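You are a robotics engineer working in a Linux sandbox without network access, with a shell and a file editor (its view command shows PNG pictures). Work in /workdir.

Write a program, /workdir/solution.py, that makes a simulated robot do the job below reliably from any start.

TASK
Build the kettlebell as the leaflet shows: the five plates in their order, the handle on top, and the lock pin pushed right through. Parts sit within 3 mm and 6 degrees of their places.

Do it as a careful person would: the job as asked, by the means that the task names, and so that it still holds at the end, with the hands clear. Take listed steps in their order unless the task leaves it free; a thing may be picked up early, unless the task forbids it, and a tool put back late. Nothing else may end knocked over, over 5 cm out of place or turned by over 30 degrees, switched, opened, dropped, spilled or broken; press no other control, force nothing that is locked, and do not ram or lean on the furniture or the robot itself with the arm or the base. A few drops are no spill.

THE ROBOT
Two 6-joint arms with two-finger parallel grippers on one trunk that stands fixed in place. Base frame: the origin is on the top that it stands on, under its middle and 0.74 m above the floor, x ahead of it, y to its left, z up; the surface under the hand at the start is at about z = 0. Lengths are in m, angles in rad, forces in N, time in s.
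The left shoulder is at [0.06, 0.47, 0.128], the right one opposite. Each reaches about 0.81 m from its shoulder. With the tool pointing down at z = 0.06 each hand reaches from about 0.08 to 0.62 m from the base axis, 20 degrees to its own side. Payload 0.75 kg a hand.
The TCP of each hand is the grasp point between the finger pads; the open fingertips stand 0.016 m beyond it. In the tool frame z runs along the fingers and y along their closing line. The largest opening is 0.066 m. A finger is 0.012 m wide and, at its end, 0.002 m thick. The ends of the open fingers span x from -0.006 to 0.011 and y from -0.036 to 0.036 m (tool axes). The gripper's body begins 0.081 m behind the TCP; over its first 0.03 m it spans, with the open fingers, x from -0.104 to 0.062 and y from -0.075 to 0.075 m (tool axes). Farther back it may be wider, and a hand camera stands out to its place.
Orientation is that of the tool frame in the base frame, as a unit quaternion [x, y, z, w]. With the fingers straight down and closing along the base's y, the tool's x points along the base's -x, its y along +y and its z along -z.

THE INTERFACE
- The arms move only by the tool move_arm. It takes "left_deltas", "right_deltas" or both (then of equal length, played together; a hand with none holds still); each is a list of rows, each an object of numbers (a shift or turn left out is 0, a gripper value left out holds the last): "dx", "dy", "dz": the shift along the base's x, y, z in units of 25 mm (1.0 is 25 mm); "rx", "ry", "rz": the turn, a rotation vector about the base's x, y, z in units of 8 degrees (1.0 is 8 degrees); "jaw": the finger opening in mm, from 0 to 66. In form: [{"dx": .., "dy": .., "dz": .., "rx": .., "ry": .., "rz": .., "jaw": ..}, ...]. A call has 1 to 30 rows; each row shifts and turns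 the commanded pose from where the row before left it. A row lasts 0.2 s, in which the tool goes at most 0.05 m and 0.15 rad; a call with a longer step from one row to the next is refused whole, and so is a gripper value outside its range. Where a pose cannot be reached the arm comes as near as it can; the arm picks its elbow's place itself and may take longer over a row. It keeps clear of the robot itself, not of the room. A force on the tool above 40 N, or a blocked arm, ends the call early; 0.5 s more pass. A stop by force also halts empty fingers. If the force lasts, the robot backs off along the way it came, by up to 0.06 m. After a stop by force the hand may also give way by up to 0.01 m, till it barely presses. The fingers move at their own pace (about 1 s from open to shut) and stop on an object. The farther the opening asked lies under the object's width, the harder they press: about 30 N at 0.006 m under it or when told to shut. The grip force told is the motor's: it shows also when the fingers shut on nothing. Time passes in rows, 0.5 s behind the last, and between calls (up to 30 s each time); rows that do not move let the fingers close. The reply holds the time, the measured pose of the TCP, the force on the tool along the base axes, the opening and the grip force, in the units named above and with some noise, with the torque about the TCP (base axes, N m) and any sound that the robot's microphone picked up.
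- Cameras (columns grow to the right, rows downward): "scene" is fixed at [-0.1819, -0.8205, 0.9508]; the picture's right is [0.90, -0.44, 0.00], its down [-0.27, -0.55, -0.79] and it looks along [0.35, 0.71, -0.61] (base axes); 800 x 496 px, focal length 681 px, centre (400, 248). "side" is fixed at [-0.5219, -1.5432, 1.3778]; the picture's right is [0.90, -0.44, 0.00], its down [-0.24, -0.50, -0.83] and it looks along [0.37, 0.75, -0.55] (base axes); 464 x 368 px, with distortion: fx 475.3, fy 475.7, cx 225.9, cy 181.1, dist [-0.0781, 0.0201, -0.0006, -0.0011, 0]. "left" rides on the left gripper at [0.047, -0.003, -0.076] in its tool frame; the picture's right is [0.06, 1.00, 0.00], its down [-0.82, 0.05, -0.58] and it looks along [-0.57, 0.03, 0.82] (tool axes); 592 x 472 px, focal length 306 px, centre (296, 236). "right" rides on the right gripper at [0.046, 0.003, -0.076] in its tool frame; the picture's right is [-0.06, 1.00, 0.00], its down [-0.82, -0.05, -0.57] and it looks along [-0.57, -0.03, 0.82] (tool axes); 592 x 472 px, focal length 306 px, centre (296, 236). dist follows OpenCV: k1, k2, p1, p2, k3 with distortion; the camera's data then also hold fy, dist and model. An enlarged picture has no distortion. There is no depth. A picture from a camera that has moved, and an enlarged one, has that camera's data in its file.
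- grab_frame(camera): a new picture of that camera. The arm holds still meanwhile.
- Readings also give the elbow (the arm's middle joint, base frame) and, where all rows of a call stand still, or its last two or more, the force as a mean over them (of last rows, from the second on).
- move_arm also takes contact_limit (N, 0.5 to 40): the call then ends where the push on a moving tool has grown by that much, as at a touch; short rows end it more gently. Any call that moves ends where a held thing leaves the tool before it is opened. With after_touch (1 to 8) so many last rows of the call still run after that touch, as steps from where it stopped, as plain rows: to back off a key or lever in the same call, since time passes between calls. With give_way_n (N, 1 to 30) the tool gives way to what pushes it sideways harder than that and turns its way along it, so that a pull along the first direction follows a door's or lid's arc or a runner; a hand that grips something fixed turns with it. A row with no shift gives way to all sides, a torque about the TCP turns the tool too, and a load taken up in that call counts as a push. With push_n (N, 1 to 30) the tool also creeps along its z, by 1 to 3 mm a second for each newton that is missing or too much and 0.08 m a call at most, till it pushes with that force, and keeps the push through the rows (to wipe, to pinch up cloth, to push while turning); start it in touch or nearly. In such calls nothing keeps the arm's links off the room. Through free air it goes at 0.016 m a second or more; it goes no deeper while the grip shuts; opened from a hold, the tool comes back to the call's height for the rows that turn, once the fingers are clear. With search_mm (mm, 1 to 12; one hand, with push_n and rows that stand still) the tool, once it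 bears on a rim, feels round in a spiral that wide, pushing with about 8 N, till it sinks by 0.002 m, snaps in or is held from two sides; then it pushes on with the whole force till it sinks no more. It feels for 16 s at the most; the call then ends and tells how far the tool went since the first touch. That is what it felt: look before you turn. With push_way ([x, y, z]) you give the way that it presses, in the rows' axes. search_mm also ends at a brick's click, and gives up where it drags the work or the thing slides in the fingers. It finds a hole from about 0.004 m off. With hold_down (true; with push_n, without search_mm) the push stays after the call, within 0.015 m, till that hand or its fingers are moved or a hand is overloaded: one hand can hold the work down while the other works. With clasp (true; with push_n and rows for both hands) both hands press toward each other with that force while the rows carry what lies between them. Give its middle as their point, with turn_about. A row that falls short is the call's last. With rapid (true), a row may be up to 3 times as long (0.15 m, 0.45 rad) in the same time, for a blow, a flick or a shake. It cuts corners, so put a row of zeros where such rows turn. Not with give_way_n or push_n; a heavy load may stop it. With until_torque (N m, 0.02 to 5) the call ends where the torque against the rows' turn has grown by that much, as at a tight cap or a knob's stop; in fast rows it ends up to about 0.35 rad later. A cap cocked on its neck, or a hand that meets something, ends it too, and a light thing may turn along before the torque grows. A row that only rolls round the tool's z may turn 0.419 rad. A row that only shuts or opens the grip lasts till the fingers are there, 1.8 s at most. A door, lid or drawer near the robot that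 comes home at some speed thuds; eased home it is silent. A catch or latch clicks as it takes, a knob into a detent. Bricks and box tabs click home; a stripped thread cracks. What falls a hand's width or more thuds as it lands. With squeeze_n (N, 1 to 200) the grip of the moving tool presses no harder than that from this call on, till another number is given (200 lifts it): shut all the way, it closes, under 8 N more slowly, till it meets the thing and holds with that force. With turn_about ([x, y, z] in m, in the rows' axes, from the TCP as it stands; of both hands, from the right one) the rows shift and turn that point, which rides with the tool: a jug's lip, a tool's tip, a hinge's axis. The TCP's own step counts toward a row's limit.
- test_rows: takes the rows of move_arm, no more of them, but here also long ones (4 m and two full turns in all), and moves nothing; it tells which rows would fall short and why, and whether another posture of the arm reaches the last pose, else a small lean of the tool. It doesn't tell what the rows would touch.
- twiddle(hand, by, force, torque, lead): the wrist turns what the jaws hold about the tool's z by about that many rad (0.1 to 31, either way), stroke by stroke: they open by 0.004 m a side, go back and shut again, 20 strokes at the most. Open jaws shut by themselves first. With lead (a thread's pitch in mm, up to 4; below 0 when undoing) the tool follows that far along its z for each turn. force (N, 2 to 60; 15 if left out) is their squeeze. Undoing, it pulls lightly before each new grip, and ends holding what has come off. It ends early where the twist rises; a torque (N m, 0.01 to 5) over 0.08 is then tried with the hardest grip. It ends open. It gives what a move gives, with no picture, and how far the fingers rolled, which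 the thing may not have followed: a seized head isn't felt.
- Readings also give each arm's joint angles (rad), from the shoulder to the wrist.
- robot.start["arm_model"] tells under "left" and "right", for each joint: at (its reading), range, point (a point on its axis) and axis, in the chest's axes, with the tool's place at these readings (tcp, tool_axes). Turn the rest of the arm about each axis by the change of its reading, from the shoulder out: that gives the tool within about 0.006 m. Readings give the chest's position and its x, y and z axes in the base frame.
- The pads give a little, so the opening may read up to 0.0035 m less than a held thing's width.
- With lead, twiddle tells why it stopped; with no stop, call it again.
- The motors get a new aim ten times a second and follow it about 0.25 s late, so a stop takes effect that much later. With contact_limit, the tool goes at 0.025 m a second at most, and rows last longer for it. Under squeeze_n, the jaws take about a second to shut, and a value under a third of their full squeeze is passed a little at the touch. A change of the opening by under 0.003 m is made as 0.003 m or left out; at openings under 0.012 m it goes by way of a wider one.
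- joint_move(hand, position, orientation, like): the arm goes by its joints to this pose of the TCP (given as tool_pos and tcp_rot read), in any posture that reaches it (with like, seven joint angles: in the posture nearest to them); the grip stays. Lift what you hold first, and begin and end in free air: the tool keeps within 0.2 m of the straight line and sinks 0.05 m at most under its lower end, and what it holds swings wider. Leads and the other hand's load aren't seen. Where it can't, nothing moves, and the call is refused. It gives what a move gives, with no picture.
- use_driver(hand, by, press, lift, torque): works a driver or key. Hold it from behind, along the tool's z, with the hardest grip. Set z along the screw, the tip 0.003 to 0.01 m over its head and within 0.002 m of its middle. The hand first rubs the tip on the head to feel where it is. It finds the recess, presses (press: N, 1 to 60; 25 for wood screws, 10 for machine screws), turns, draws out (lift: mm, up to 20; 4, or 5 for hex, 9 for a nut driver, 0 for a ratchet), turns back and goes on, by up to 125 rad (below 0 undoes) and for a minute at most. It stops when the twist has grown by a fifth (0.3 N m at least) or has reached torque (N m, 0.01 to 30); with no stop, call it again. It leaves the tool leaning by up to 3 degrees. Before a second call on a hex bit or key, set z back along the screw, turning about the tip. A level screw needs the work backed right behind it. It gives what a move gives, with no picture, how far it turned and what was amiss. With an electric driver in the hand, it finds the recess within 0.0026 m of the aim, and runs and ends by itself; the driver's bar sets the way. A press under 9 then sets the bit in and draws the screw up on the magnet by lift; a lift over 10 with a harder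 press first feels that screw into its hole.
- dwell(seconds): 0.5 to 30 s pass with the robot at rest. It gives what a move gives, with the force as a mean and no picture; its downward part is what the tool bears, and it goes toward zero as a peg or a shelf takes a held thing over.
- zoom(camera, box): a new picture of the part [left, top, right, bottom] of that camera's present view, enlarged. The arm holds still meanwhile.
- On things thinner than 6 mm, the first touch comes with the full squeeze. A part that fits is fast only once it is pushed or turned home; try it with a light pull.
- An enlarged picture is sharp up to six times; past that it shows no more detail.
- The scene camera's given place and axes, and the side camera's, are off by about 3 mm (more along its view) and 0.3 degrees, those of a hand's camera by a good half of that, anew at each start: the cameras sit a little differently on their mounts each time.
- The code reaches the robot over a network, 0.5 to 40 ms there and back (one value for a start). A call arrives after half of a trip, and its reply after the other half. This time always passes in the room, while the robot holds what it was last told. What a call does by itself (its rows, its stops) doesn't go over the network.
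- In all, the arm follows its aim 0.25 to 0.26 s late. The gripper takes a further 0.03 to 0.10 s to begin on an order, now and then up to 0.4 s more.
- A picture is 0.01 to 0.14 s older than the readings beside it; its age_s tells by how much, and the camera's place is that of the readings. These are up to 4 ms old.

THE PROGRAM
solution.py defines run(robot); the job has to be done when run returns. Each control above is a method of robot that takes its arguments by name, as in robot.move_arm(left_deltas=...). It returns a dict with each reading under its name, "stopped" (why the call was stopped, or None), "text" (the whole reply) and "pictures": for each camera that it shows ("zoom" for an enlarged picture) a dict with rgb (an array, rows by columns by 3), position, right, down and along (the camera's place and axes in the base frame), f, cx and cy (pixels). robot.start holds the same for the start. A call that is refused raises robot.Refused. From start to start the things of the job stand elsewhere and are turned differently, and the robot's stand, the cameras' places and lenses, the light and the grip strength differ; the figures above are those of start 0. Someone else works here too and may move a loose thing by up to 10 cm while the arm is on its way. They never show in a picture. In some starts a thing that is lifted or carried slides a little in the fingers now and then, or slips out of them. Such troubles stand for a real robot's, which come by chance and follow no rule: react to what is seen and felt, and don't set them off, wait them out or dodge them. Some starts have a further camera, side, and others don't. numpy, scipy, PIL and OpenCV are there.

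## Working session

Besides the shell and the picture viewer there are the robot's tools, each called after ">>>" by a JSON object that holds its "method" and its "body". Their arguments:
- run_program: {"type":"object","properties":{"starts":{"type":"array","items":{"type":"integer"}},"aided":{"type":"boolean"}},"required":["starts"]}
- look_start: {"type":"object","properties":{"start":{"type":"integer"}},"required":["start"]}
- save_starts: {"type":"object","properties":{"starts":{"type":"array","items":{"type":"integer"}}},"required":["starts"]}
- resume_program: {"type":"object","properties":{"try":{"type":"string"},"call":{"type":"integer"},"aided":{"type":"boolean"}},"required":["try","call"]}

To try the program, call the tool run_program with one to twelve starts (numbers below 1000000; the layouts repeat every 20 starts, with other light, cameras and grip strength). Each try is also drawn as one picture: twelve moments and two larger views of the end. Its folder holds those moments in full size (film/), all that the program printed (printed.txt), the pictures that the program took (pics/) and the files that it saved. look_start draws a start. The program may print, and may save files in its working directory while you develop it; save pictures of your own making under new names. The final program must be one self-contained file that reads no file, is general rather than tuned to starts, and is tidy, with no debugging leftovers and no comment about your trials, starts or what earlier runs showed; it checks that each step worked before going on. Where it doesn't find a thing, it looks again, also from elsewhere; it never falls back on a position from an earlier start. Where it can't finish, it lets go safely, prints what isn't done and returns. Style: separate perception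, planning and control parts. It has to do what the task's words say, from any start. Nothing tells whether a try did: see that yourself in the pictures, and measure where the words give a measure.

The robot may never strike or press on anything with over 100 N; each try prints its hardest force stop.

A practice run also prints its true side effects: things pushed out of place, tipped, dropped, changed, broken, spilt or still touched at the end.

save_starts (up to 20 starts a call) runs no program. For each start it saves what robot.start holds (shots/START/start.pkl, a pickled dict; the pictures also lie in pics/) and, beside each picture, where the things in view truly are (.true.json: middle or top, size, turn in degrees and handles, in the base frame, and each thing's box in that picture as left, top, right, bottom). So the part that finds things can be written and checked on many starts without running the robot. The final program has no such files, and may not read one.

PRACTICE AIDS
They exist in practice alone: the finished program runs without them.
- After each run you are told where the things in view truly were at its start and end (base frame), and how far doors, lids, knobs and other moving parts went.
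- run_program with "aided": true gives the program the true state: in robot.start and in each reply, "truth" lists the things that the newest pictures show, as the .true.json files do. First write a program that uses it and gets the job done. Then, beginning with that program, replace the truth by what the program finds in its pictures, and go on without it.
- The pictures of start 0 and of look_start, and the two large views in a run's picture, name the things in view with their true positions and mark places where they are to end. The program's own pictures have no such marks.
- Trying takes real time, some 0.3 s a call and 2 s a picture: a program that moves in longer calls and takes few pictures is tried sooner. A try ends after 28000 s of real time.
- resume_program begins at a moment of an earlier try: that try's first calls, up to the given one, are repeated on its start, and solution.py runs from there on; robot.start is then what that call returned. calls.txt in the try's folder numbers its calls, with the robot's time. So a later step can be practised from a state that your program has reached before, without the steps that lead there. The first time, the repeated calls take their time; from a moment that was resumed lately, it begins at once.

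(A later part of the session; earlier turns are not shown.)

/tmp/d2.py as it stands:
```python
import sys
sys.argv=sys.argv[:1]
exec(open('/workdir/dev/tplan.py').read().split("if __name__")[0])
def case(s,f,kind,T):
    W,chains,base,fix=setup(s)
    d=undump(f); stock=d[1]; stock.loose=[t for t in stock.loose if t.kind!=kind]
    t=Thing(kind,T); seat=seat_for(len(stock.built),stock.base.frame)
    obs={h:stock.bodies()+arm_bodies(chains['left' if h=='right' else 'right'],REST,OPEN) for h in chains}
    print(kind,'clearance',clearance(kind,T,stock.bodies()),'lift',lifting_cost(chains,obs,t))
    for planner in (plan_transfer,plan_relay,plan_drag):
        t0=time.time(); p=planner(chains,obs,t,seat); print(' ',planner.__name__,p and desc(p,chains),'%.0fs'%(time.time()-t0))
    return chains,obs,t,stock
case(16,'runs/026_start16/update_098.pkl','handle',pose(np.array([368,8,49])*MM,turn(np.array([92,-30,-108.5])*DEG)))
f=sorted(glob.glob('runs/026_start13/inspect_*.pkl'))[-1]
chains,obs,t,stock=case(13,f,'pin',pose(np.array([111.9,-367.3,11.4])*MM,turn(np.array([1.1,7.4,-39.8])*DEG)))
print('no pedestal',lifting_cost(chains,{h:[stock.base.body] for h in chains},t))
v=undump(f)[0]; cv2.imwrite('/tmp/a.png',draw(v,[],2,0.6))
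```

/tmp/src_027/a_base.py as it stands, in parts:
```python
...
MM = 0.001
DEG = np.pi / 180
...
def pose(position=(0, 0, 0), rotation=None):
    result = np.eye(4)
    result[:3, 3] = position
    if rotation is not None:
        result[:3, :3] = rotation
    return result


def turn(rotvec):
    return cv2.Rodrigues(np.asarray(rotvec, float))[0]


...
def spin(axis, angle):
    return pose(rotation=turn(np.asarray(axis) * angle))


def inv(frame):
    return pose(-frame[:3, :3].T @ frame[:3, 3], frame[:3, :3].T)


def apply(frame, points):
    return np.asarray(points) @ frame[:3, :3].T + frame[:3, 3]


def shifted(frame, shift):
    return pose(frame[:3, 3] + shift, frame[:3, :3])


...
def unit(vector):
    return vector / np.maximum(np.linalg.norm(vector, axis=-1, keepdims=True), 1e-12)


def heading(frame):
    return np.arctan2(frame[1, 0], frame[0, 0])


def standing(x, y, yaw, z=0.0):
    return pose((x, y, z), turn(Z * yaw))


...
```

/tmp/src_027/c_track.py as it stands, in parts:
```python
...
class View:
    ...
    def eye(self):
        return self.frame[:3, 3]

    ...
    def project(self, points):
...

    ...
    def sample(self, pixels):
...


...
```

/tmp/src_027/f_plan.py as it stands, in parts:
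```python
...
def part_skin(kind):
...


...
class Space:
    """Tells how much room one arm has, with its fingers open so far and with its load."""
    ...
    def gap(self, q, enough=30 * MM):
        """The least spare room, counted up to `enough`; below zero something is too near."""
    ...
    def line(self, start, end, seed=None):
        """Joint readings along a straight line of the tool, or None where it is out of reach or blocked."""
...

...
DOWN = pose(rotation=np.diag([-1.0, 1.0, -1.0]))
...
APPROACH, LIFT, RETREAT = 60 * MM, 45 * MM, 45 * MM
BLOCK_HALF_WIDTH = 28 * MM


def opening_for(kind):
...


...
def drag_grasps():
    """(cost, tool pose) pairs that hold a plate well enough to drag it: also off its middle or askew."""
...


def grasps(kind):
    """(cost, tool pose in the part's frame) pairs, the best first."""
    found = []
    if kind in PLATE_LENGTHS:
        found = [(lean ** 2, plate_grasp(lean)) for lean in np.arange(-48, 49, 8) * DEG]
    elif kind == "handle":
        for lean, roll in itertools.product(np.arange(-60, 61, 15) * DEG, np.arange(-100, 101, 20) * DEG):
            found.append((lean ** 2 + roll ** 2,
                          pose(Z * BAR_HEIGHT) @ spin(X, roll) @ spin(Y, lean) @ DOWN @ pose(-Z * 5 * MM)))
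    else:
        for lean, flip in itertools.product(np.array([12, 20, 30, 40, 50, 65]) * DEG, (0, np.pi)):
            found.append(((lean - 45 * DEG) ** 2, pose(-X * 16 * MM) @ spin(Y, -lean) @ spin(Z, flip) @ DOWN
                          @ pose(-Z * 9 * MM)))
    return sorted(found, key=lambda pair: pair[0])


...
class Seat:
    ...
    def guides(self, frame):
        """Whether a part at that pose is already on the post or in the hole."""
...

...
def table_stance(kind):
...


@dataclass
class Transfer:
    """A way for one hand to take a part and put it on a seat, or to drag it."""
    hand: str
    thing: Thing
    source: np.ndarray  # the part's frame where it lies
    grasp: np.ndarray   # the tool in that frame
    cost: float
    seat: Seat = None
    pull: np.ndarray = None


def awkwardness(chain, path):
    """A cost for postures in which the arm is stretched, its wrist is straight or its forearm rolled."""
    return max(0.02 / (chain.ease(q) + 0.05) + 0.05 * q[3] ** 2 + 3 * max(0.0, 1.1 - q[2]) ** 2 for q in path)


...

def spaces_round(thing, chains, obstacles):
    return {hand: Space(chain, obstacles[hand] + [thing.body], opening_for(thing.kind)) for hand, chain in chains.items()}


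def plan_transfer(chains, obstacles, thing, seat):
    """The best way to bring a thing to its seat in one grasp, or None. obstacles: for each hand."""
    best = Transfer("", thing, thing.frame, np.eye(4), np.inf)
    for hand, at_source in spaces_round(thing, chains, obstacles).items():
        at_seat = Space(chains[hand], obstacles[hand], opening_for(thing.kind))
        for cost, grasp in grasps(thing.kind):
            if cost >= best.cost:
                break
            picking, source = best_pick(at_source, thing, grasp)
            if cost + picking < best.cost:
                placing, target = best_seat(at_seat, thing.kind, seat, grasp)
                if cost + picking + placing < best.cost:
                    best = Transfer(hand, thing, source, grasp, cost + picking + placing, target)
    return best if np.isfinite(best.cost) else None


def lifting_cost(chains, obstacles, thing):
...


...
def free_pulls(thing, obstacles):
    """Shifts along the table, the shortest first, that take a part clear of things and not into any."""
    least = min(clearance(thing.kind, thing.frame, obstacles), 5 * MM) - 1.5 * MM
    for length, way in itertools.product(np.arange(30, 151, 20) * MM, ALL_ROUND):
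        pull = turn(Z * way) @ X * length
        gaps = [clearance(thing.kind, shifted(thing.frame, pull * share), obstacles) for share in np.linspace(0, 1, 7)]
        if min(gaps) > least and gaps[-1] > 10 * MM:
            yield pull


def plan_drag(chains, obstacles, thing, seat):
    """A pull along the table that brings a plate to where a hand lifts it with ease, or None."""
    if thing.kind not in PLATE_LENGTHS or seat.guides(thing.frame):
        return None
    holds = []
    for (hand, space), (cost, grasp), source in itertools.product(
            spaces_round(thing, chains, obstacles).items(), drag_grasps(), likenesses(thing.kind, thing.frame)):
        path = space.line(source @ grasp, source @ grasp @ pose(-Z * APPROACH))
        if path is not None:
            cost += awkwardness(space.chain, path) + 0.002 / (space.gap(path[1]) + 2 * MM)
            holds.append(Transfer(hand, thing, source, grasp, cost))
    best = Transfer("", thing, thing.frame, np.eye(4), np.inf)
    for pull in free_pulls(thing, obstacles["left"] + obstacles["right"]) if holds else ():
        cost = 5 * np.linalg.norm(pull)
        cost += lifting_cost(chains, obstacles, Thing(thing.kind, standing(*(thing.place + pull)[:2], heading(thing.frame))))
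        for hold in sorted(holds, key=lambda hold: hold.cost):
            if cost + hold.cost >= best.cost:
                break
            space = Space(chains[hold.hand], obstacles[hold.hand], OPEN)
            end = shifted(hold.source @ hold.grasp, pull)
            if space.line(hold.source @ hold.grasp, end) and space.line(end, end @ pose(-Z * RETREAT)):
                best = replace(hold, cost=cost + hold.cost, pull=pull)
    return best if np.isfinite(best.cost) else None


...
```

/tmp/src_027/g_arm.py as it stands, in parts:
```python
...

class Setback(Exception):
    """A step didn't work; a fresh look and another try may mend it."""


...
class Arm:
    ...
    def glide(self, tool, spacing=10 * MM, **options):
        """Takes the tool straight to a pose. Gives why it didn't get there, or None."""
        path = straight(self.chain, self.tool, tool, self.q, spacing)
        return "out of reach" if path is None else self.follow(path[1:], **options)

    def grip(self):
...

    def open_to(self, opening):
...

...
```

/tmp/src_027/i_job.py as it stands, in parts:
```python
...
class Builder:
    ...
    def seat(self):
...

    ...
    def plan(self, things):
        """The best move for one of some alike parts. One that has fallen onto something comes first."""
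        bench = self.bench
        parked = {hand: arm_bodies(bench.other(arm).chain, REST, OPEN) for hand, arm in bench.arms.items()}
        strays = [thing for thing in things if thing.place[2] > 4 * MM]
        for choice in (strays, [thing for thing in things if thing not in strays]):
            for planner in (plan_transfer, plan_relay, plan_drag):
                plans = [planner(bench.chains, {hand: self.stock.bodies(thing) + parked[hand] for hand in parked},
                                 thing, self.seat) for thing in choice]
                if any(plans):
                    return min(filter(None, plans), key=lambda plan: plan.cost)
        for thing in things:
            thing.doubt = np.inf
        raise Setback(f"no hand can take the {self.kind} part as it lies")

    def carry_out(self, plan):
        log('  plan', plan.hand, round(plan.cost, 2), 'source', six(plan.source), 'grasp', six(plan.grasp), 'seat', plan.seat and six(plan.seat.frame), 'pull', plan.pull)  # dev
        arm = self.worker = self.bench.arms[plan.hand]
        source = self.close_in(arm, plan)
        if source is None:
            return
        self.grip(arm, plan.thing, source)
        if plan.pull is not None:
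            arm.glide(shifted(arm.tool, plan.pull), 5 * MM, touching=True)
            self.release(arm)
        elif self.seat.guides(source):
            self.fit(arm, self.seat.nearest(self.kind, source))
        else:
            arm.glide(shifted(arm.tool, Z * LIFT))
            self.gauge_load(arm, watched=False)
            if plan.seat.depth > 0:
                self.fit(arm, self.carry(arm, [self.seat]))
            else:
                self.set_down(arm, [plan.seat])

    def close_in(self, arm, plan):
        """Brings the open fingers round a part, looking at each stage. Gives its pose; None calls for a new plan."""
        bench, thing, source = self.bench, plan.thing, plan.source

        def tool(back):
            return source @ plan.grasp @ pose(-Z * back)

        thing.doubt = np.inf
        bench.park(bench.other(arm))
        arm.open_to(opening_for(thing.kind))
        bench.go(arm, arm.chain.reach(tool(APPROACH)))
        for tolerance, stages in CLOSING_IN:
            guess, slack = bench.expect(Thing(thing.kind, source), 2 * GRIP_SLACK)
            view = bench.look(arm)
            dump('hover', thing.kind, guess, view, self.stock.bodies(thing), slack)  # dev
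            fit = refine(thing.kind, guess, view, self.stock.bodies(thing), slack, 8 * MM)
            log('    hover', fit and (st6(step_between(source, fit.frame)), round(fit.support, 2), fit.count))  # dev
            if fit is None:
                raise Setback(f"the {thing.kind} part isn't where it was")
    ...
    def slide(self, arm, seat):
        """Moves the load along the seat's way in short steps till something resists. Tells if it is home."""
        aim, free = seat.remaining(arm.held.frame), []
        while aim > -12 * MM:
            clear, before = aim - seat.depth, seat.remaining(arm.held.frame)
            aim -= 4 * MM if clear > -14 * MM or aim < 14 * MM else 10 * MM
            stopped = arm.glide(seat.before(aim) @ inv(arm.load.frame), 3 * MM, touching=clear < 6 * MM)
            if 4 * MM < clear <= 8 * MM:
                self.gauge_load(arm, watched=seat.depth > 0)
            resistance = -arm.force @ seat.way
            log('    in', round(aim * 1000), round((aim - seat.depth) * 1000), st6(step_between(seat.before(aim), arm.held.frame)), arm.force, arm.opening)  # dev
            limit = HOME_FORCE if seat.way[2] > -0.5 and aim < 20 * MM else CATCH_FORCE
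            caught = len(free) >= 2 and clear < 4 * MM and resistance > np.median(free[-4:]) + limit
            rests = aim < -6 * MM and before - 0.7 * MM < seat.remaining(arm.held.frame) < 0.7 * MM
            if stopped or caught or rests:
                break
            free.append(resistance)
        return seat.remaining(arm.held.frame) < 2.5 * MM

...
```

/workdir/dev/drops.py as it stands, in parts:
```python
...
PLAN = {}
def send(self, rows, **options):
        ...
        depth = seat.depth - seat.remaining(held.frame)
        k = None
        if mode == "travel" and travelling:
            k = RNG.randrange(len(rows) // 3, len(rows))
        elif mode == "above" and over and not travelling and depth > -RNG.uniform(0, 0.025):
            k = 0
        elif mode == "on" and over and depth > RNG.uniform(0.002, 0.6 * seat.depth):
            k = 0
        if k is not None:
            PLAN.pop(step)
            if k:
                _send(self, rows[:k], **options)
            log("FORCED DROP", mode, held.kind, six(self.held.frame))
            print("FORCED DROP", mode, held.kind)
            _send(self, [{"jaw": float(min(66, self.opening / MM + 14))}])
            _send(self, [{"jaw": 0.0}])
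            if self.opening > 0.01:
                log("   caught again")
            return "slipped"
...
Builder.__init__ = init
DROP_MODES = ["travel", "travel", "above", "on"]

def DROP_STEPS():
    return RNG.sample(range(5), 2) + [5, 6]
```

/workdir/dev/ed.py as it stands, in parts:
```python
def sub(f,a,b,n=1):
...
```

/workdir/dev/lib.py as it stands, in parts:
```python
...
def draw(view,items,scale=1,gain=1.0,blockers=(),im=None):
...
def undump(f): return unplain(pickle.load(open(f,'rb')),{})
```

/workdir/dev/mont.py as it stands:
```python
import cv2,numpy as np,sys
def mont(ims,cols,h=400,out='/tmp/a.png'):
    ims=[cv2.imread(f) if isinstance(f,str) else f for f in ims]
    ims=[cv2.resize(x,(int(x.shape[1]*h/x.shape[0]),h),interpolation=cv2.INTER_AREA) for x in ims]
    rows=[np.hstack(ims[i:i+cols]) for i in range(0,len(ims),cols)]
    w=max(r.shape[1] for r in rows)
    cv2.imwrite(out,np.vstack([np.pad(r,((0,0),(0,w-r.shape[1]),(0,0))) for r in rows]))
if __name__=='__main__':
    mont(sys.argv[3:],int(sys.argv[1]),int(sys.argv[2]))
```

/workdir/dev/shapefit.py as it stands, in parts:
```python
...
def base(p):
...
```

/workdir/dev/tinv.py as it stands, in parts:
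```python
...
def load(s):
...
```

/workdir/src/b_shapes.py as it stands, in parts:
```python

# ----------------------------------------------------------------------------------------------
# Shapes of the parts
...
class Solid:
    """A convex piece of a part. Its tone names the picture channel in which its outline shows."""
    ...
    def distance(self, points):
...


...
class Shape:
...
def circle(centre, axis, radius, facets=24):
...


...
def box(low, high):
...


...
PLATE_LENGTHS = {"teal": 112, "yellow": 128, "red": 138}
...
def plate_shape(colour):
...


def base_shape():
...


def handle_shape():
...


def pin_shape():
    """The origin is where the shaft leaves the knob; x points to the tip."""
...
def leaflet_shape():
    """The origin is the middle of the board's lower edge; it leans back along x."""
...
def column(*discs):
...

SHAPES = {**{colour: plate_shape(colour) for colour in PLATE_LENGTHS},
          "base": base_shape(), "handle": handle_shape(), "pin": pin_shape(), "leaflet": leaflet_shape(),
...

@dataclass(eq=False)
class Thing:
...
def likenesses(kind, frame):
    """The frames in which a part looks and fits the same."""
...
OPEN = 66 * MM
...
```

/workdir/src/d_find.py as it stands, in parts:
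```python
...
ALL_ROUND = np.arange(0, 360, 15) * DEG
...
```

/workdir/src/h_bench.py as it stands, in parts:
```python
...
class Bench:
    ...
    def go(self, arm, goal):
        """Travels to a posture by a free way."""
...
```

View /tmp/a.png

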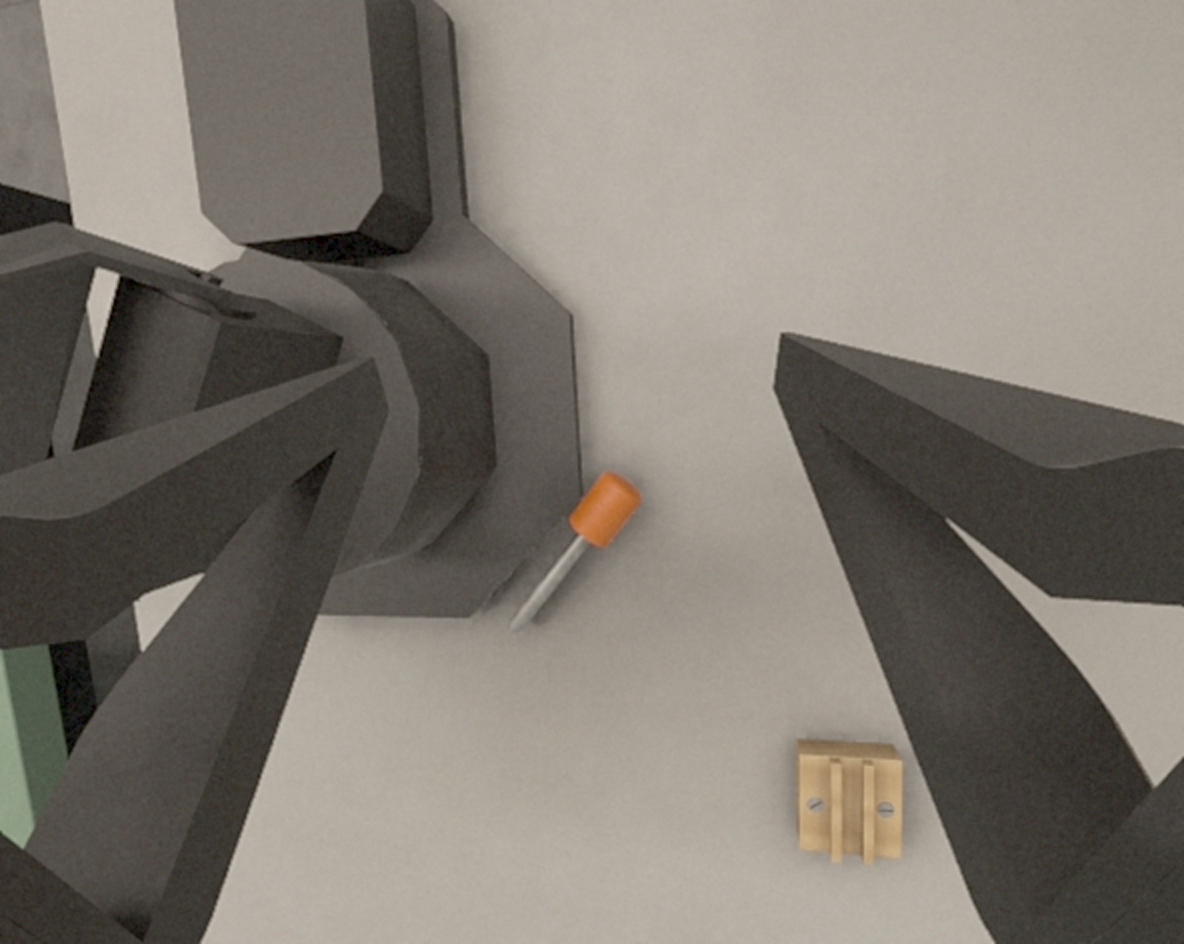

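```bash
cd /workdir; cat > /tmp/d3.py <<'EOF'
exec(open('/workdir/dev/lib.py').read())
def wire(im,v,pts,s,col):
    u=v.project(pts)*s
    cv2.polylines(im,[u.astype(np.int32)],True,col,1,cv2.LINE_AA)
outs=[]
for i,f in enumerate([sorted(glob.glob('runs/026_start13/inspect_*.pkl'))[-1],'runs/026_start16/update_097.pkl','runs/026_start16/update_109.pkl','runs/026_start16/update_232.pkl']):
    d=undump(f); v=d[0]; s=2; im=draw(v,[],s,0.55)
    for t in d[1].fixtures:
        if t.kind=='pedestal':
            for z,r,c in ((0,112,(0,255,0)),(10,112,(0,255,255)),(10,78,(255,0,0)),(75,78,(0,0,255)),(170,70,(255,0,255))):
                wire(im,v,t.place+circle((0,0,z),Z,r,12)*MM,s,c)
            for z in (0,62): wire(im,v,t.place+np.array([(-215,-55,z),(0,-55,z),(0,55,z),(-215,55,z)])*MM,s,(255,255,0))
    cv2.imwrite(f'/tmp/v{i}.png',im); outs.append(f'/tmp/v{i}.png')
os.system('python3 dev/mont.py 2 560 '+' '.join(outs))
EOF
python3 /tmp/d3.py
```

```text
(no output)
```

View /tmp/a.png

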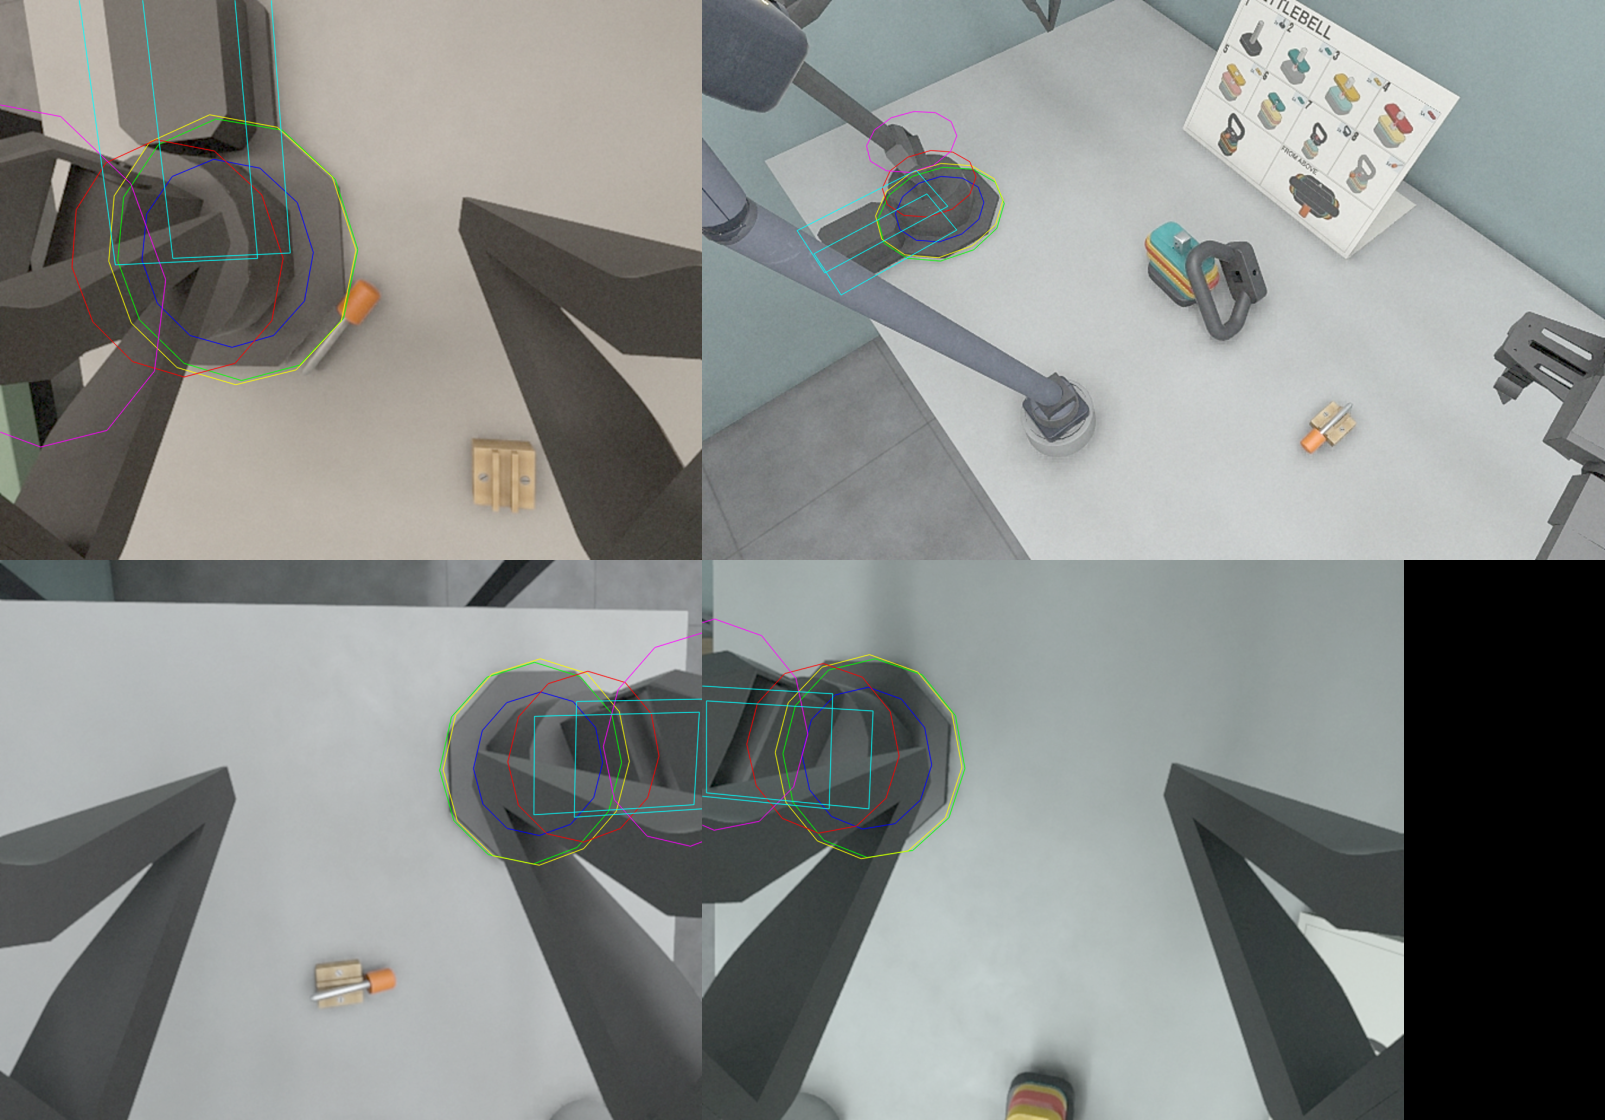

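```bash
cd /workdir; python3 - <<'EOF'
exec(open('/workdir/dev/ed.py').read())
s=open('/workdir/src/b_shapes.py').read()
a=s.index('SHAPES = {'); b=s.index('@dataclass(eq=False)')
s=s[:a]+'''def pedestal_shape():
    """The foot of an arm."""
    flange = [(x, y, z) for a, b in ((102, 43), (43, 102)) for x in (a, -a) for y in (b, -b) for z in (0, 9)]
    return Shape([Solid(np.array(flange) * MM), column(((0, 0, 0), 74), ((0, 0, 170), 74)),
                  box((-215, -55, 0), (0, 55, 62))])


def trunk_shape():
    return Shape([column(((0, 0, 0), 47), ((0, 0, 100), 47)), column(((0, 0, 90), 30), ((-150, 0, 600), 35))])


SHAPES = {**{colour: plate_shape(colour) for colour in PLATE_LENGTHS},
          "base": base_shape(), "handle": handle_shape(), "pin": pin_shape(), "leaflet": leaflet_shape(),
          "trunk": trunk_shape(), "pedestal": pedestal_shape(), "cradle": Shape([box((0, -22, 0), (43, 22, 15))]),
          "fence": Shape([box((0, -900, 0), (300, 900, 270))])}  # stands in for the leaflet till that is found


'''+s[b:]
open('/workdir/src/b_shapes.py','w').write(s)

s=open('/workdir/src/f_plan.py').read()
a=s.index('def plan_drag('); b=s.index('# ------',a)
s=s[:a]+'''def contacts(spaces, thing, tools):
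    """Those of some (cost, tool pose) pairs at a part that a hand gets to, as moves, the best first."""
    found = []
    for (hand, space), (cost, tool) in itertools.product(spaces.items(), tools):
        path = space.line(tool, tool @ pose(-Z * APPROACH))
        if path is not None:
            cost += awkwardness(space.chain, path) + 0.002 / (space.gap(path[1]) + 2 * MM)
            found.append(Move(hand, thing, thing.frame, inv(thing.frame) @ tool, cost))
    return sorted(found, key=lambda move: move.cost)


def best_pull(chains, obstacles, thing, opening, contacts_for):
    """The best move along the table that brings a part to where a hand lifts it with ease, or None."""
    best = Move("", thing, thing.frame, np.eye(4), np.inf)
    spaces = {hand: Space(chain, obstacles[hand], opening) for hand, chain in chains.items()}
    for pull in free_pulls(thing, obstacles["left"] + obstacles["right"]):
        settled = standing(*(thing.place + pull)[:2], heading(thing.frame)) @ table_stance(thing.kind)
        cost = 5 * np.linalg.norm(pull) + lifting_cost(chains, obstacles, Thing(thing.kind, settled))
        for move in contacts_for(pull) if cost + 0.2 < best.cost else ():
            if cost + move.cost >= best.cost:
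                break
            start, space = move.source @ move.grasp, spaces[move.hand]
            end = shifted(start, pull)
            if space.line(start, end) and space.line(end, end @ pose(-Z * RETREAT)):
                best = replace(move, cost=cost + move.cost, pull=pull)
    return best if np.isfinite(best.cost) else None


def plan_drag(chains, obstacles, thing, seat):
    """For a plate that is too far off or too near something to be lifted: it is gripped and dragged."""
    if thing.kind not in PLATE_LENGTHS or seat.guides(thing.frame):
        return None
    tools = [(cost, frame @ grasp) for cost, grasp in drag_grasps() for frame in likenesses(thing.kind, thing.frame)]
    holds = contacts(spaces_round(thing, chains, obstacles), thing, tools)
    return best_pull(chains, obstacles, thing, OPEN, lambda pull: holds) if holds else None


def plan_push(chains, obstacles, thing, seat):
    """For a part that the fingers don't fit round: it is pushed with their tips."""
    if seat.guides(thing.frame):
        return None
    spaces = spaces_round(thing, chains, obstacles, PUSH_OPENING)
    move = best_pull(chains, obstacles, thing, PUSH_OPENING,
                     lambda pull: contacts(spaces, thing, push_tools(thing, unit(pull))))
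    return move and replace(move, pushes=True)


'''+s[b:]
s=s.replace('''def spaces_round(thing, chains, obstacles):
    return {hand: Space(chain, obstacles[hand] + [thing.body], opening_for(thing.kind)) for hand, chain in chains.items()}
''','''def spaces_round(thing, chains, obstacles, opening=None):
    opening = opening or opening_for(thing.kind)
    return {hand: Space(chain, obstacles[hand] + [thing.body], opening) for hand, chain in chains.items()}
''')
s=s.replace('''def grasps(kind):''','''def push_tools(thing, way):
    """(cost, tool pose) pairs with the fingertips just behind a part that is to be pushed that way."""
    points = apply(thing.frame, part_skin(thing.kind))
    middle = points.mean(axis=0)
    in_line = points[np.abs((points - middle) @ np.cross(Z, way)) < 18 * MM]
    if len(in_line) == 0:
        return []
    hindmost = in_line[(in_line @ way).argmin()]
    behind = standing(*(middle + way * ((hindmost - middle) @ way - PUSH_GAP))[:2], np.arctan2(way[1], way[0]))
    heights = max(hindmost[2] - 8 * MM, 5 * MM) + np.array([0, 6 * MM])
    return [((lean * DEG) ** 2 + 20 * height, behind @ pose(Z * height) @ spin(Y, lean * DEG) @ spin(X, roll * DEG)
             @ spin(Z, flip) @ DOWN @ pose(-Z * FINGERTIP))
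            for height, (lean, roll), flip in itertools.product(
                heights, ((0, 0), (-25, 0), (-50, 0), (-15, 30), (-15, -30)), (0, np.pi))]


def grasps(kind):''')
s=s.replace('''BLOCK_HALF_WIDTH = 28 * MM
''','''BLOCK_HALF_WIDTH = 28 * MM
FINGERTIP, PUSH_OPENING, PUSH_GAP = 16 * MM, 14 * MM, 12 * MM
''')
s=s.replace('''class Transfer:
    """A way for one hand to take a part and put it on a seat, or to drag it."""''','''class Move:
    """A way for one hand to take a part and put it on a seat, or to drag or push it by `pull`."""''')
s=s.replace('''    pull: np.ndarray = None
''','''    pull: np.ndarray = None
    pushes: bool = False

    @property
    def opening(self):
        return PUSH_OPENING if self.pushes else opening_for(self.thing.kind)
''')
s=s.replace('Transfer(','Move(')
s=s.replace('''    for length, way in itertools.product(np.arange(30, 151, 20) * MM, ALL_ROUND):''','''    for length, way in itertools.product(np.arange(30, 151, 20) * MM, ALL_ROUND):''')
open('/workdir/src/f_plan.py','w').write(s)

sub('i_job.py','(plan_transfer, plan_relay, plan_drag)','(plan_transfer, plan_relay, plan_drag, plan_push)')
sub('i_job.py','''        if source is None:
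            return
        self.grip(''','''        if source is None:
            return
        if plan.pushes:
            return self.push(arm, plan)
        self.grip(''')
sub('i_job.py','''    def close_in(self, arm, plan):
        """Brings the open fingers round a part,''','''    def push(self, arm, plan):
        arm.glide(shifted(arm.tool, plan.pull + unit(plan.pull) * PUSH_GAP / 2), 4 * MM, touching=True, contact_limit=25)
        arm.glide(shifted(arm.tool, -unit(plan.pull) * PUSH_GAP / 2), touching=True)
        arm.glide(arm.tool @ pose(-Z * RETREAT), 5 * MM)
        plan.thing.frame = shifted(plan.thing.frame, plan.pull)
        self.last_seen = plan.thing.place

    def close_in(self, arm, plan):
        """Brings the open fingers to a part,''')
sub('i_job.py','''        arm.open_to(opening_for(thing.kind))
        bench.go(arm, arm''','''        arm.open_to(plan.opening)
        bench.go(arm, arm''')
sub('i_job.py',"'pull', plan.pull)","'pull', plan.pull is not None and plan.pull * 1000, plan.pushes)")
# a load that can't be lined up
sub('i_job.py','''            if 4 * MM < clear <= 8 * MM:
''','''            if stopped == OUT_OF_REACH and clear > 0:
                raise Setback(f"the {arm.load.kind} part can't be lined up as it is held")
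            if 4 * MM < clear <= 8 * MM:
''')
sub('g_arm.py','return "out of reach" if','return OUT_OF_REACH if')
sub('g_arm.py','''class Setback(Exception):''','''OUT_OF_REACH = "out of reach"


class Setback(Exception):''')
sub('/workdir/dev/tplan.py','(plan_transfer,plan_relay,plan_drag)','(plan_transfer,plan_relay,plan_drag,plan_push)')
EOF
sed -i 's/(plan_transfer,plan_relay,plan_drag)/(plan_transfer,plan_relay,plan_drag,plan_push)/' /tmp/d2.py; cat >> /tmp/d2.py <<'EOF'
B=stock.base.frame
d=undump('runs/026_start13/inspect_*.pkl'.replace('*',sorted(glob.glob('runs/026_start13/inspect_*.pkl'))[0].split('_')[-1][:-4]))
for k,T in (('yellow',B@pose(Y*.0665)),('yellow',B@pose(-Y*.0665)),('teal',B@pose(X*.0805)@spin(Z,np.pi/2))):
    case(13,sorted(glob.glob('runs/026_start13/inspect_*.pkl'))[-1],k,T)
EOF
OMP_NUM_THREADS=1 python3 /tmp/d2.py
```

```text
handle clearance 0.0019753767528032304 lift 0.7808948456657782
  plan_transfer l 0.97 t42 e58/70 1s
  plan_relay RELAY[0.41 0.03] r 1.26 t42 e104/78 17s
  plan_drag None 0s
  plan_push DRAG l 2.50 [-106.07 -106.07    0.  ] grasp [-61.26 -19.75  -4.45   0.31 107.8  -57.69] e67 176s
pin clearance -0.002745142151287447 lift inf
  plan_transfer None 1s
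  plan_relay None 1s
  plan_drag None 0s
  plan_push DRAG r 1.00 [-49.5  49.5   0. ] grasp [  76.95   -2.12   22.74   -3.98 -166.17   40.75] e144 134s
no pedestal 0.2191993385398798
yellow clearance 0.0005000202656160677 lift inf
  plan_transfer None 0s
  plan_relay None 0s
  plan_drag None 2s
  plan_push DRAG l 1.35 [  -0. -110.    0.] grasp [ 79.59   8.14  24.38 148.88   5.29 -19.59] e137 39s
yellow clearance 0.0005000202656160677 lift inf
  plan_transfer None 0s
  plan_relay None 0s
  plan_drag None 2s
  plan_push DRAG l 1.25 [ 23.29 -86.93   0.  ] grasp [  80.13   13.35   24.38 -149.74  -14.4    24.89] e107 49s
teal clearance 0.0004999763115536779 lift inf
  plan_transfer None 0s
  plan_relay None 0s
  plan_drag None 1s
  plan_push DRAG l 1.17 [-48.3   12.94   0.  ] grasp [ -72.72   11.11   24.38 -149.74   14.33  -24.87] e107 45s
```

```bash
cd /workdir; python3 - <<'EOF'
exec(open('/workdir/dev/ed.py').read())
sub('f_plan.py','''    points = apply(thing.frame, part_skin(thing.kind))
    middle = points.mean(axis=0)
    in_line = points[np.abs((points - middle) @ np.cross(Z, way)) < 18 * MM]
    if len(in_line) == 0:
        return []
''','''    bulk, points = SHAPES[thing.kind].solids[0], part_skin(thing.kind)
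    middle, points = apply(thing.frame, bulk.middle), apply(thing.frame, points[bulk.distance(points) < 1 * MM])
    in_line = points[np.abs((points - middle) @ np.cross(Z, way)) < 14 * MM]
''')
sub('f_plan.py','heights = max(hindmost[2] - 8 * MM, 5 * MM) + np.array([0, 6 * MM])','heights = max(in_line[in_line @ way < hindmost @ way + 5 * MM, 2].mean() - 5 * MM, 5 * MM) + np.array([0, 6 * MM])')
sub('/workdir/dev/drops.py','''        if k is not None:
            PLAN.pop(step)
''','''        elif mode == "beside" and over and not travelling:
            PLAN.pop(step)
            a = RNG.uniform(0, 2 * np.pi)
            self.glide(shifted(self.tool, turn(Z * a) @ X * RNG.uniform(0.02, 0.07)))
            k = 0
        if k is not None:
            PLAN.pop(step, None)
''')
sub('/workdir/dev/drops.py','DROP_MODES = ["travel", "travel", "above", "on"]','DROP_MODES = ["travel", "beside", "beside"]')
sub('/workdir/dev/drops.py','RNG.sample(range(5), 2) + [5, 6]','RNG.sample(range(5), 3) + [5, 6]')
EOF
OMP_NUM_THREADS=1 timeout 500 python3 /tmp/d2.py 2>&1 | grep -v None; python3 dev/build.py dev/dump.py dev/drops.py; rm -rf /tmp/src_028; cp -r src /tmp/src_028
```

```text
(no output)
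```

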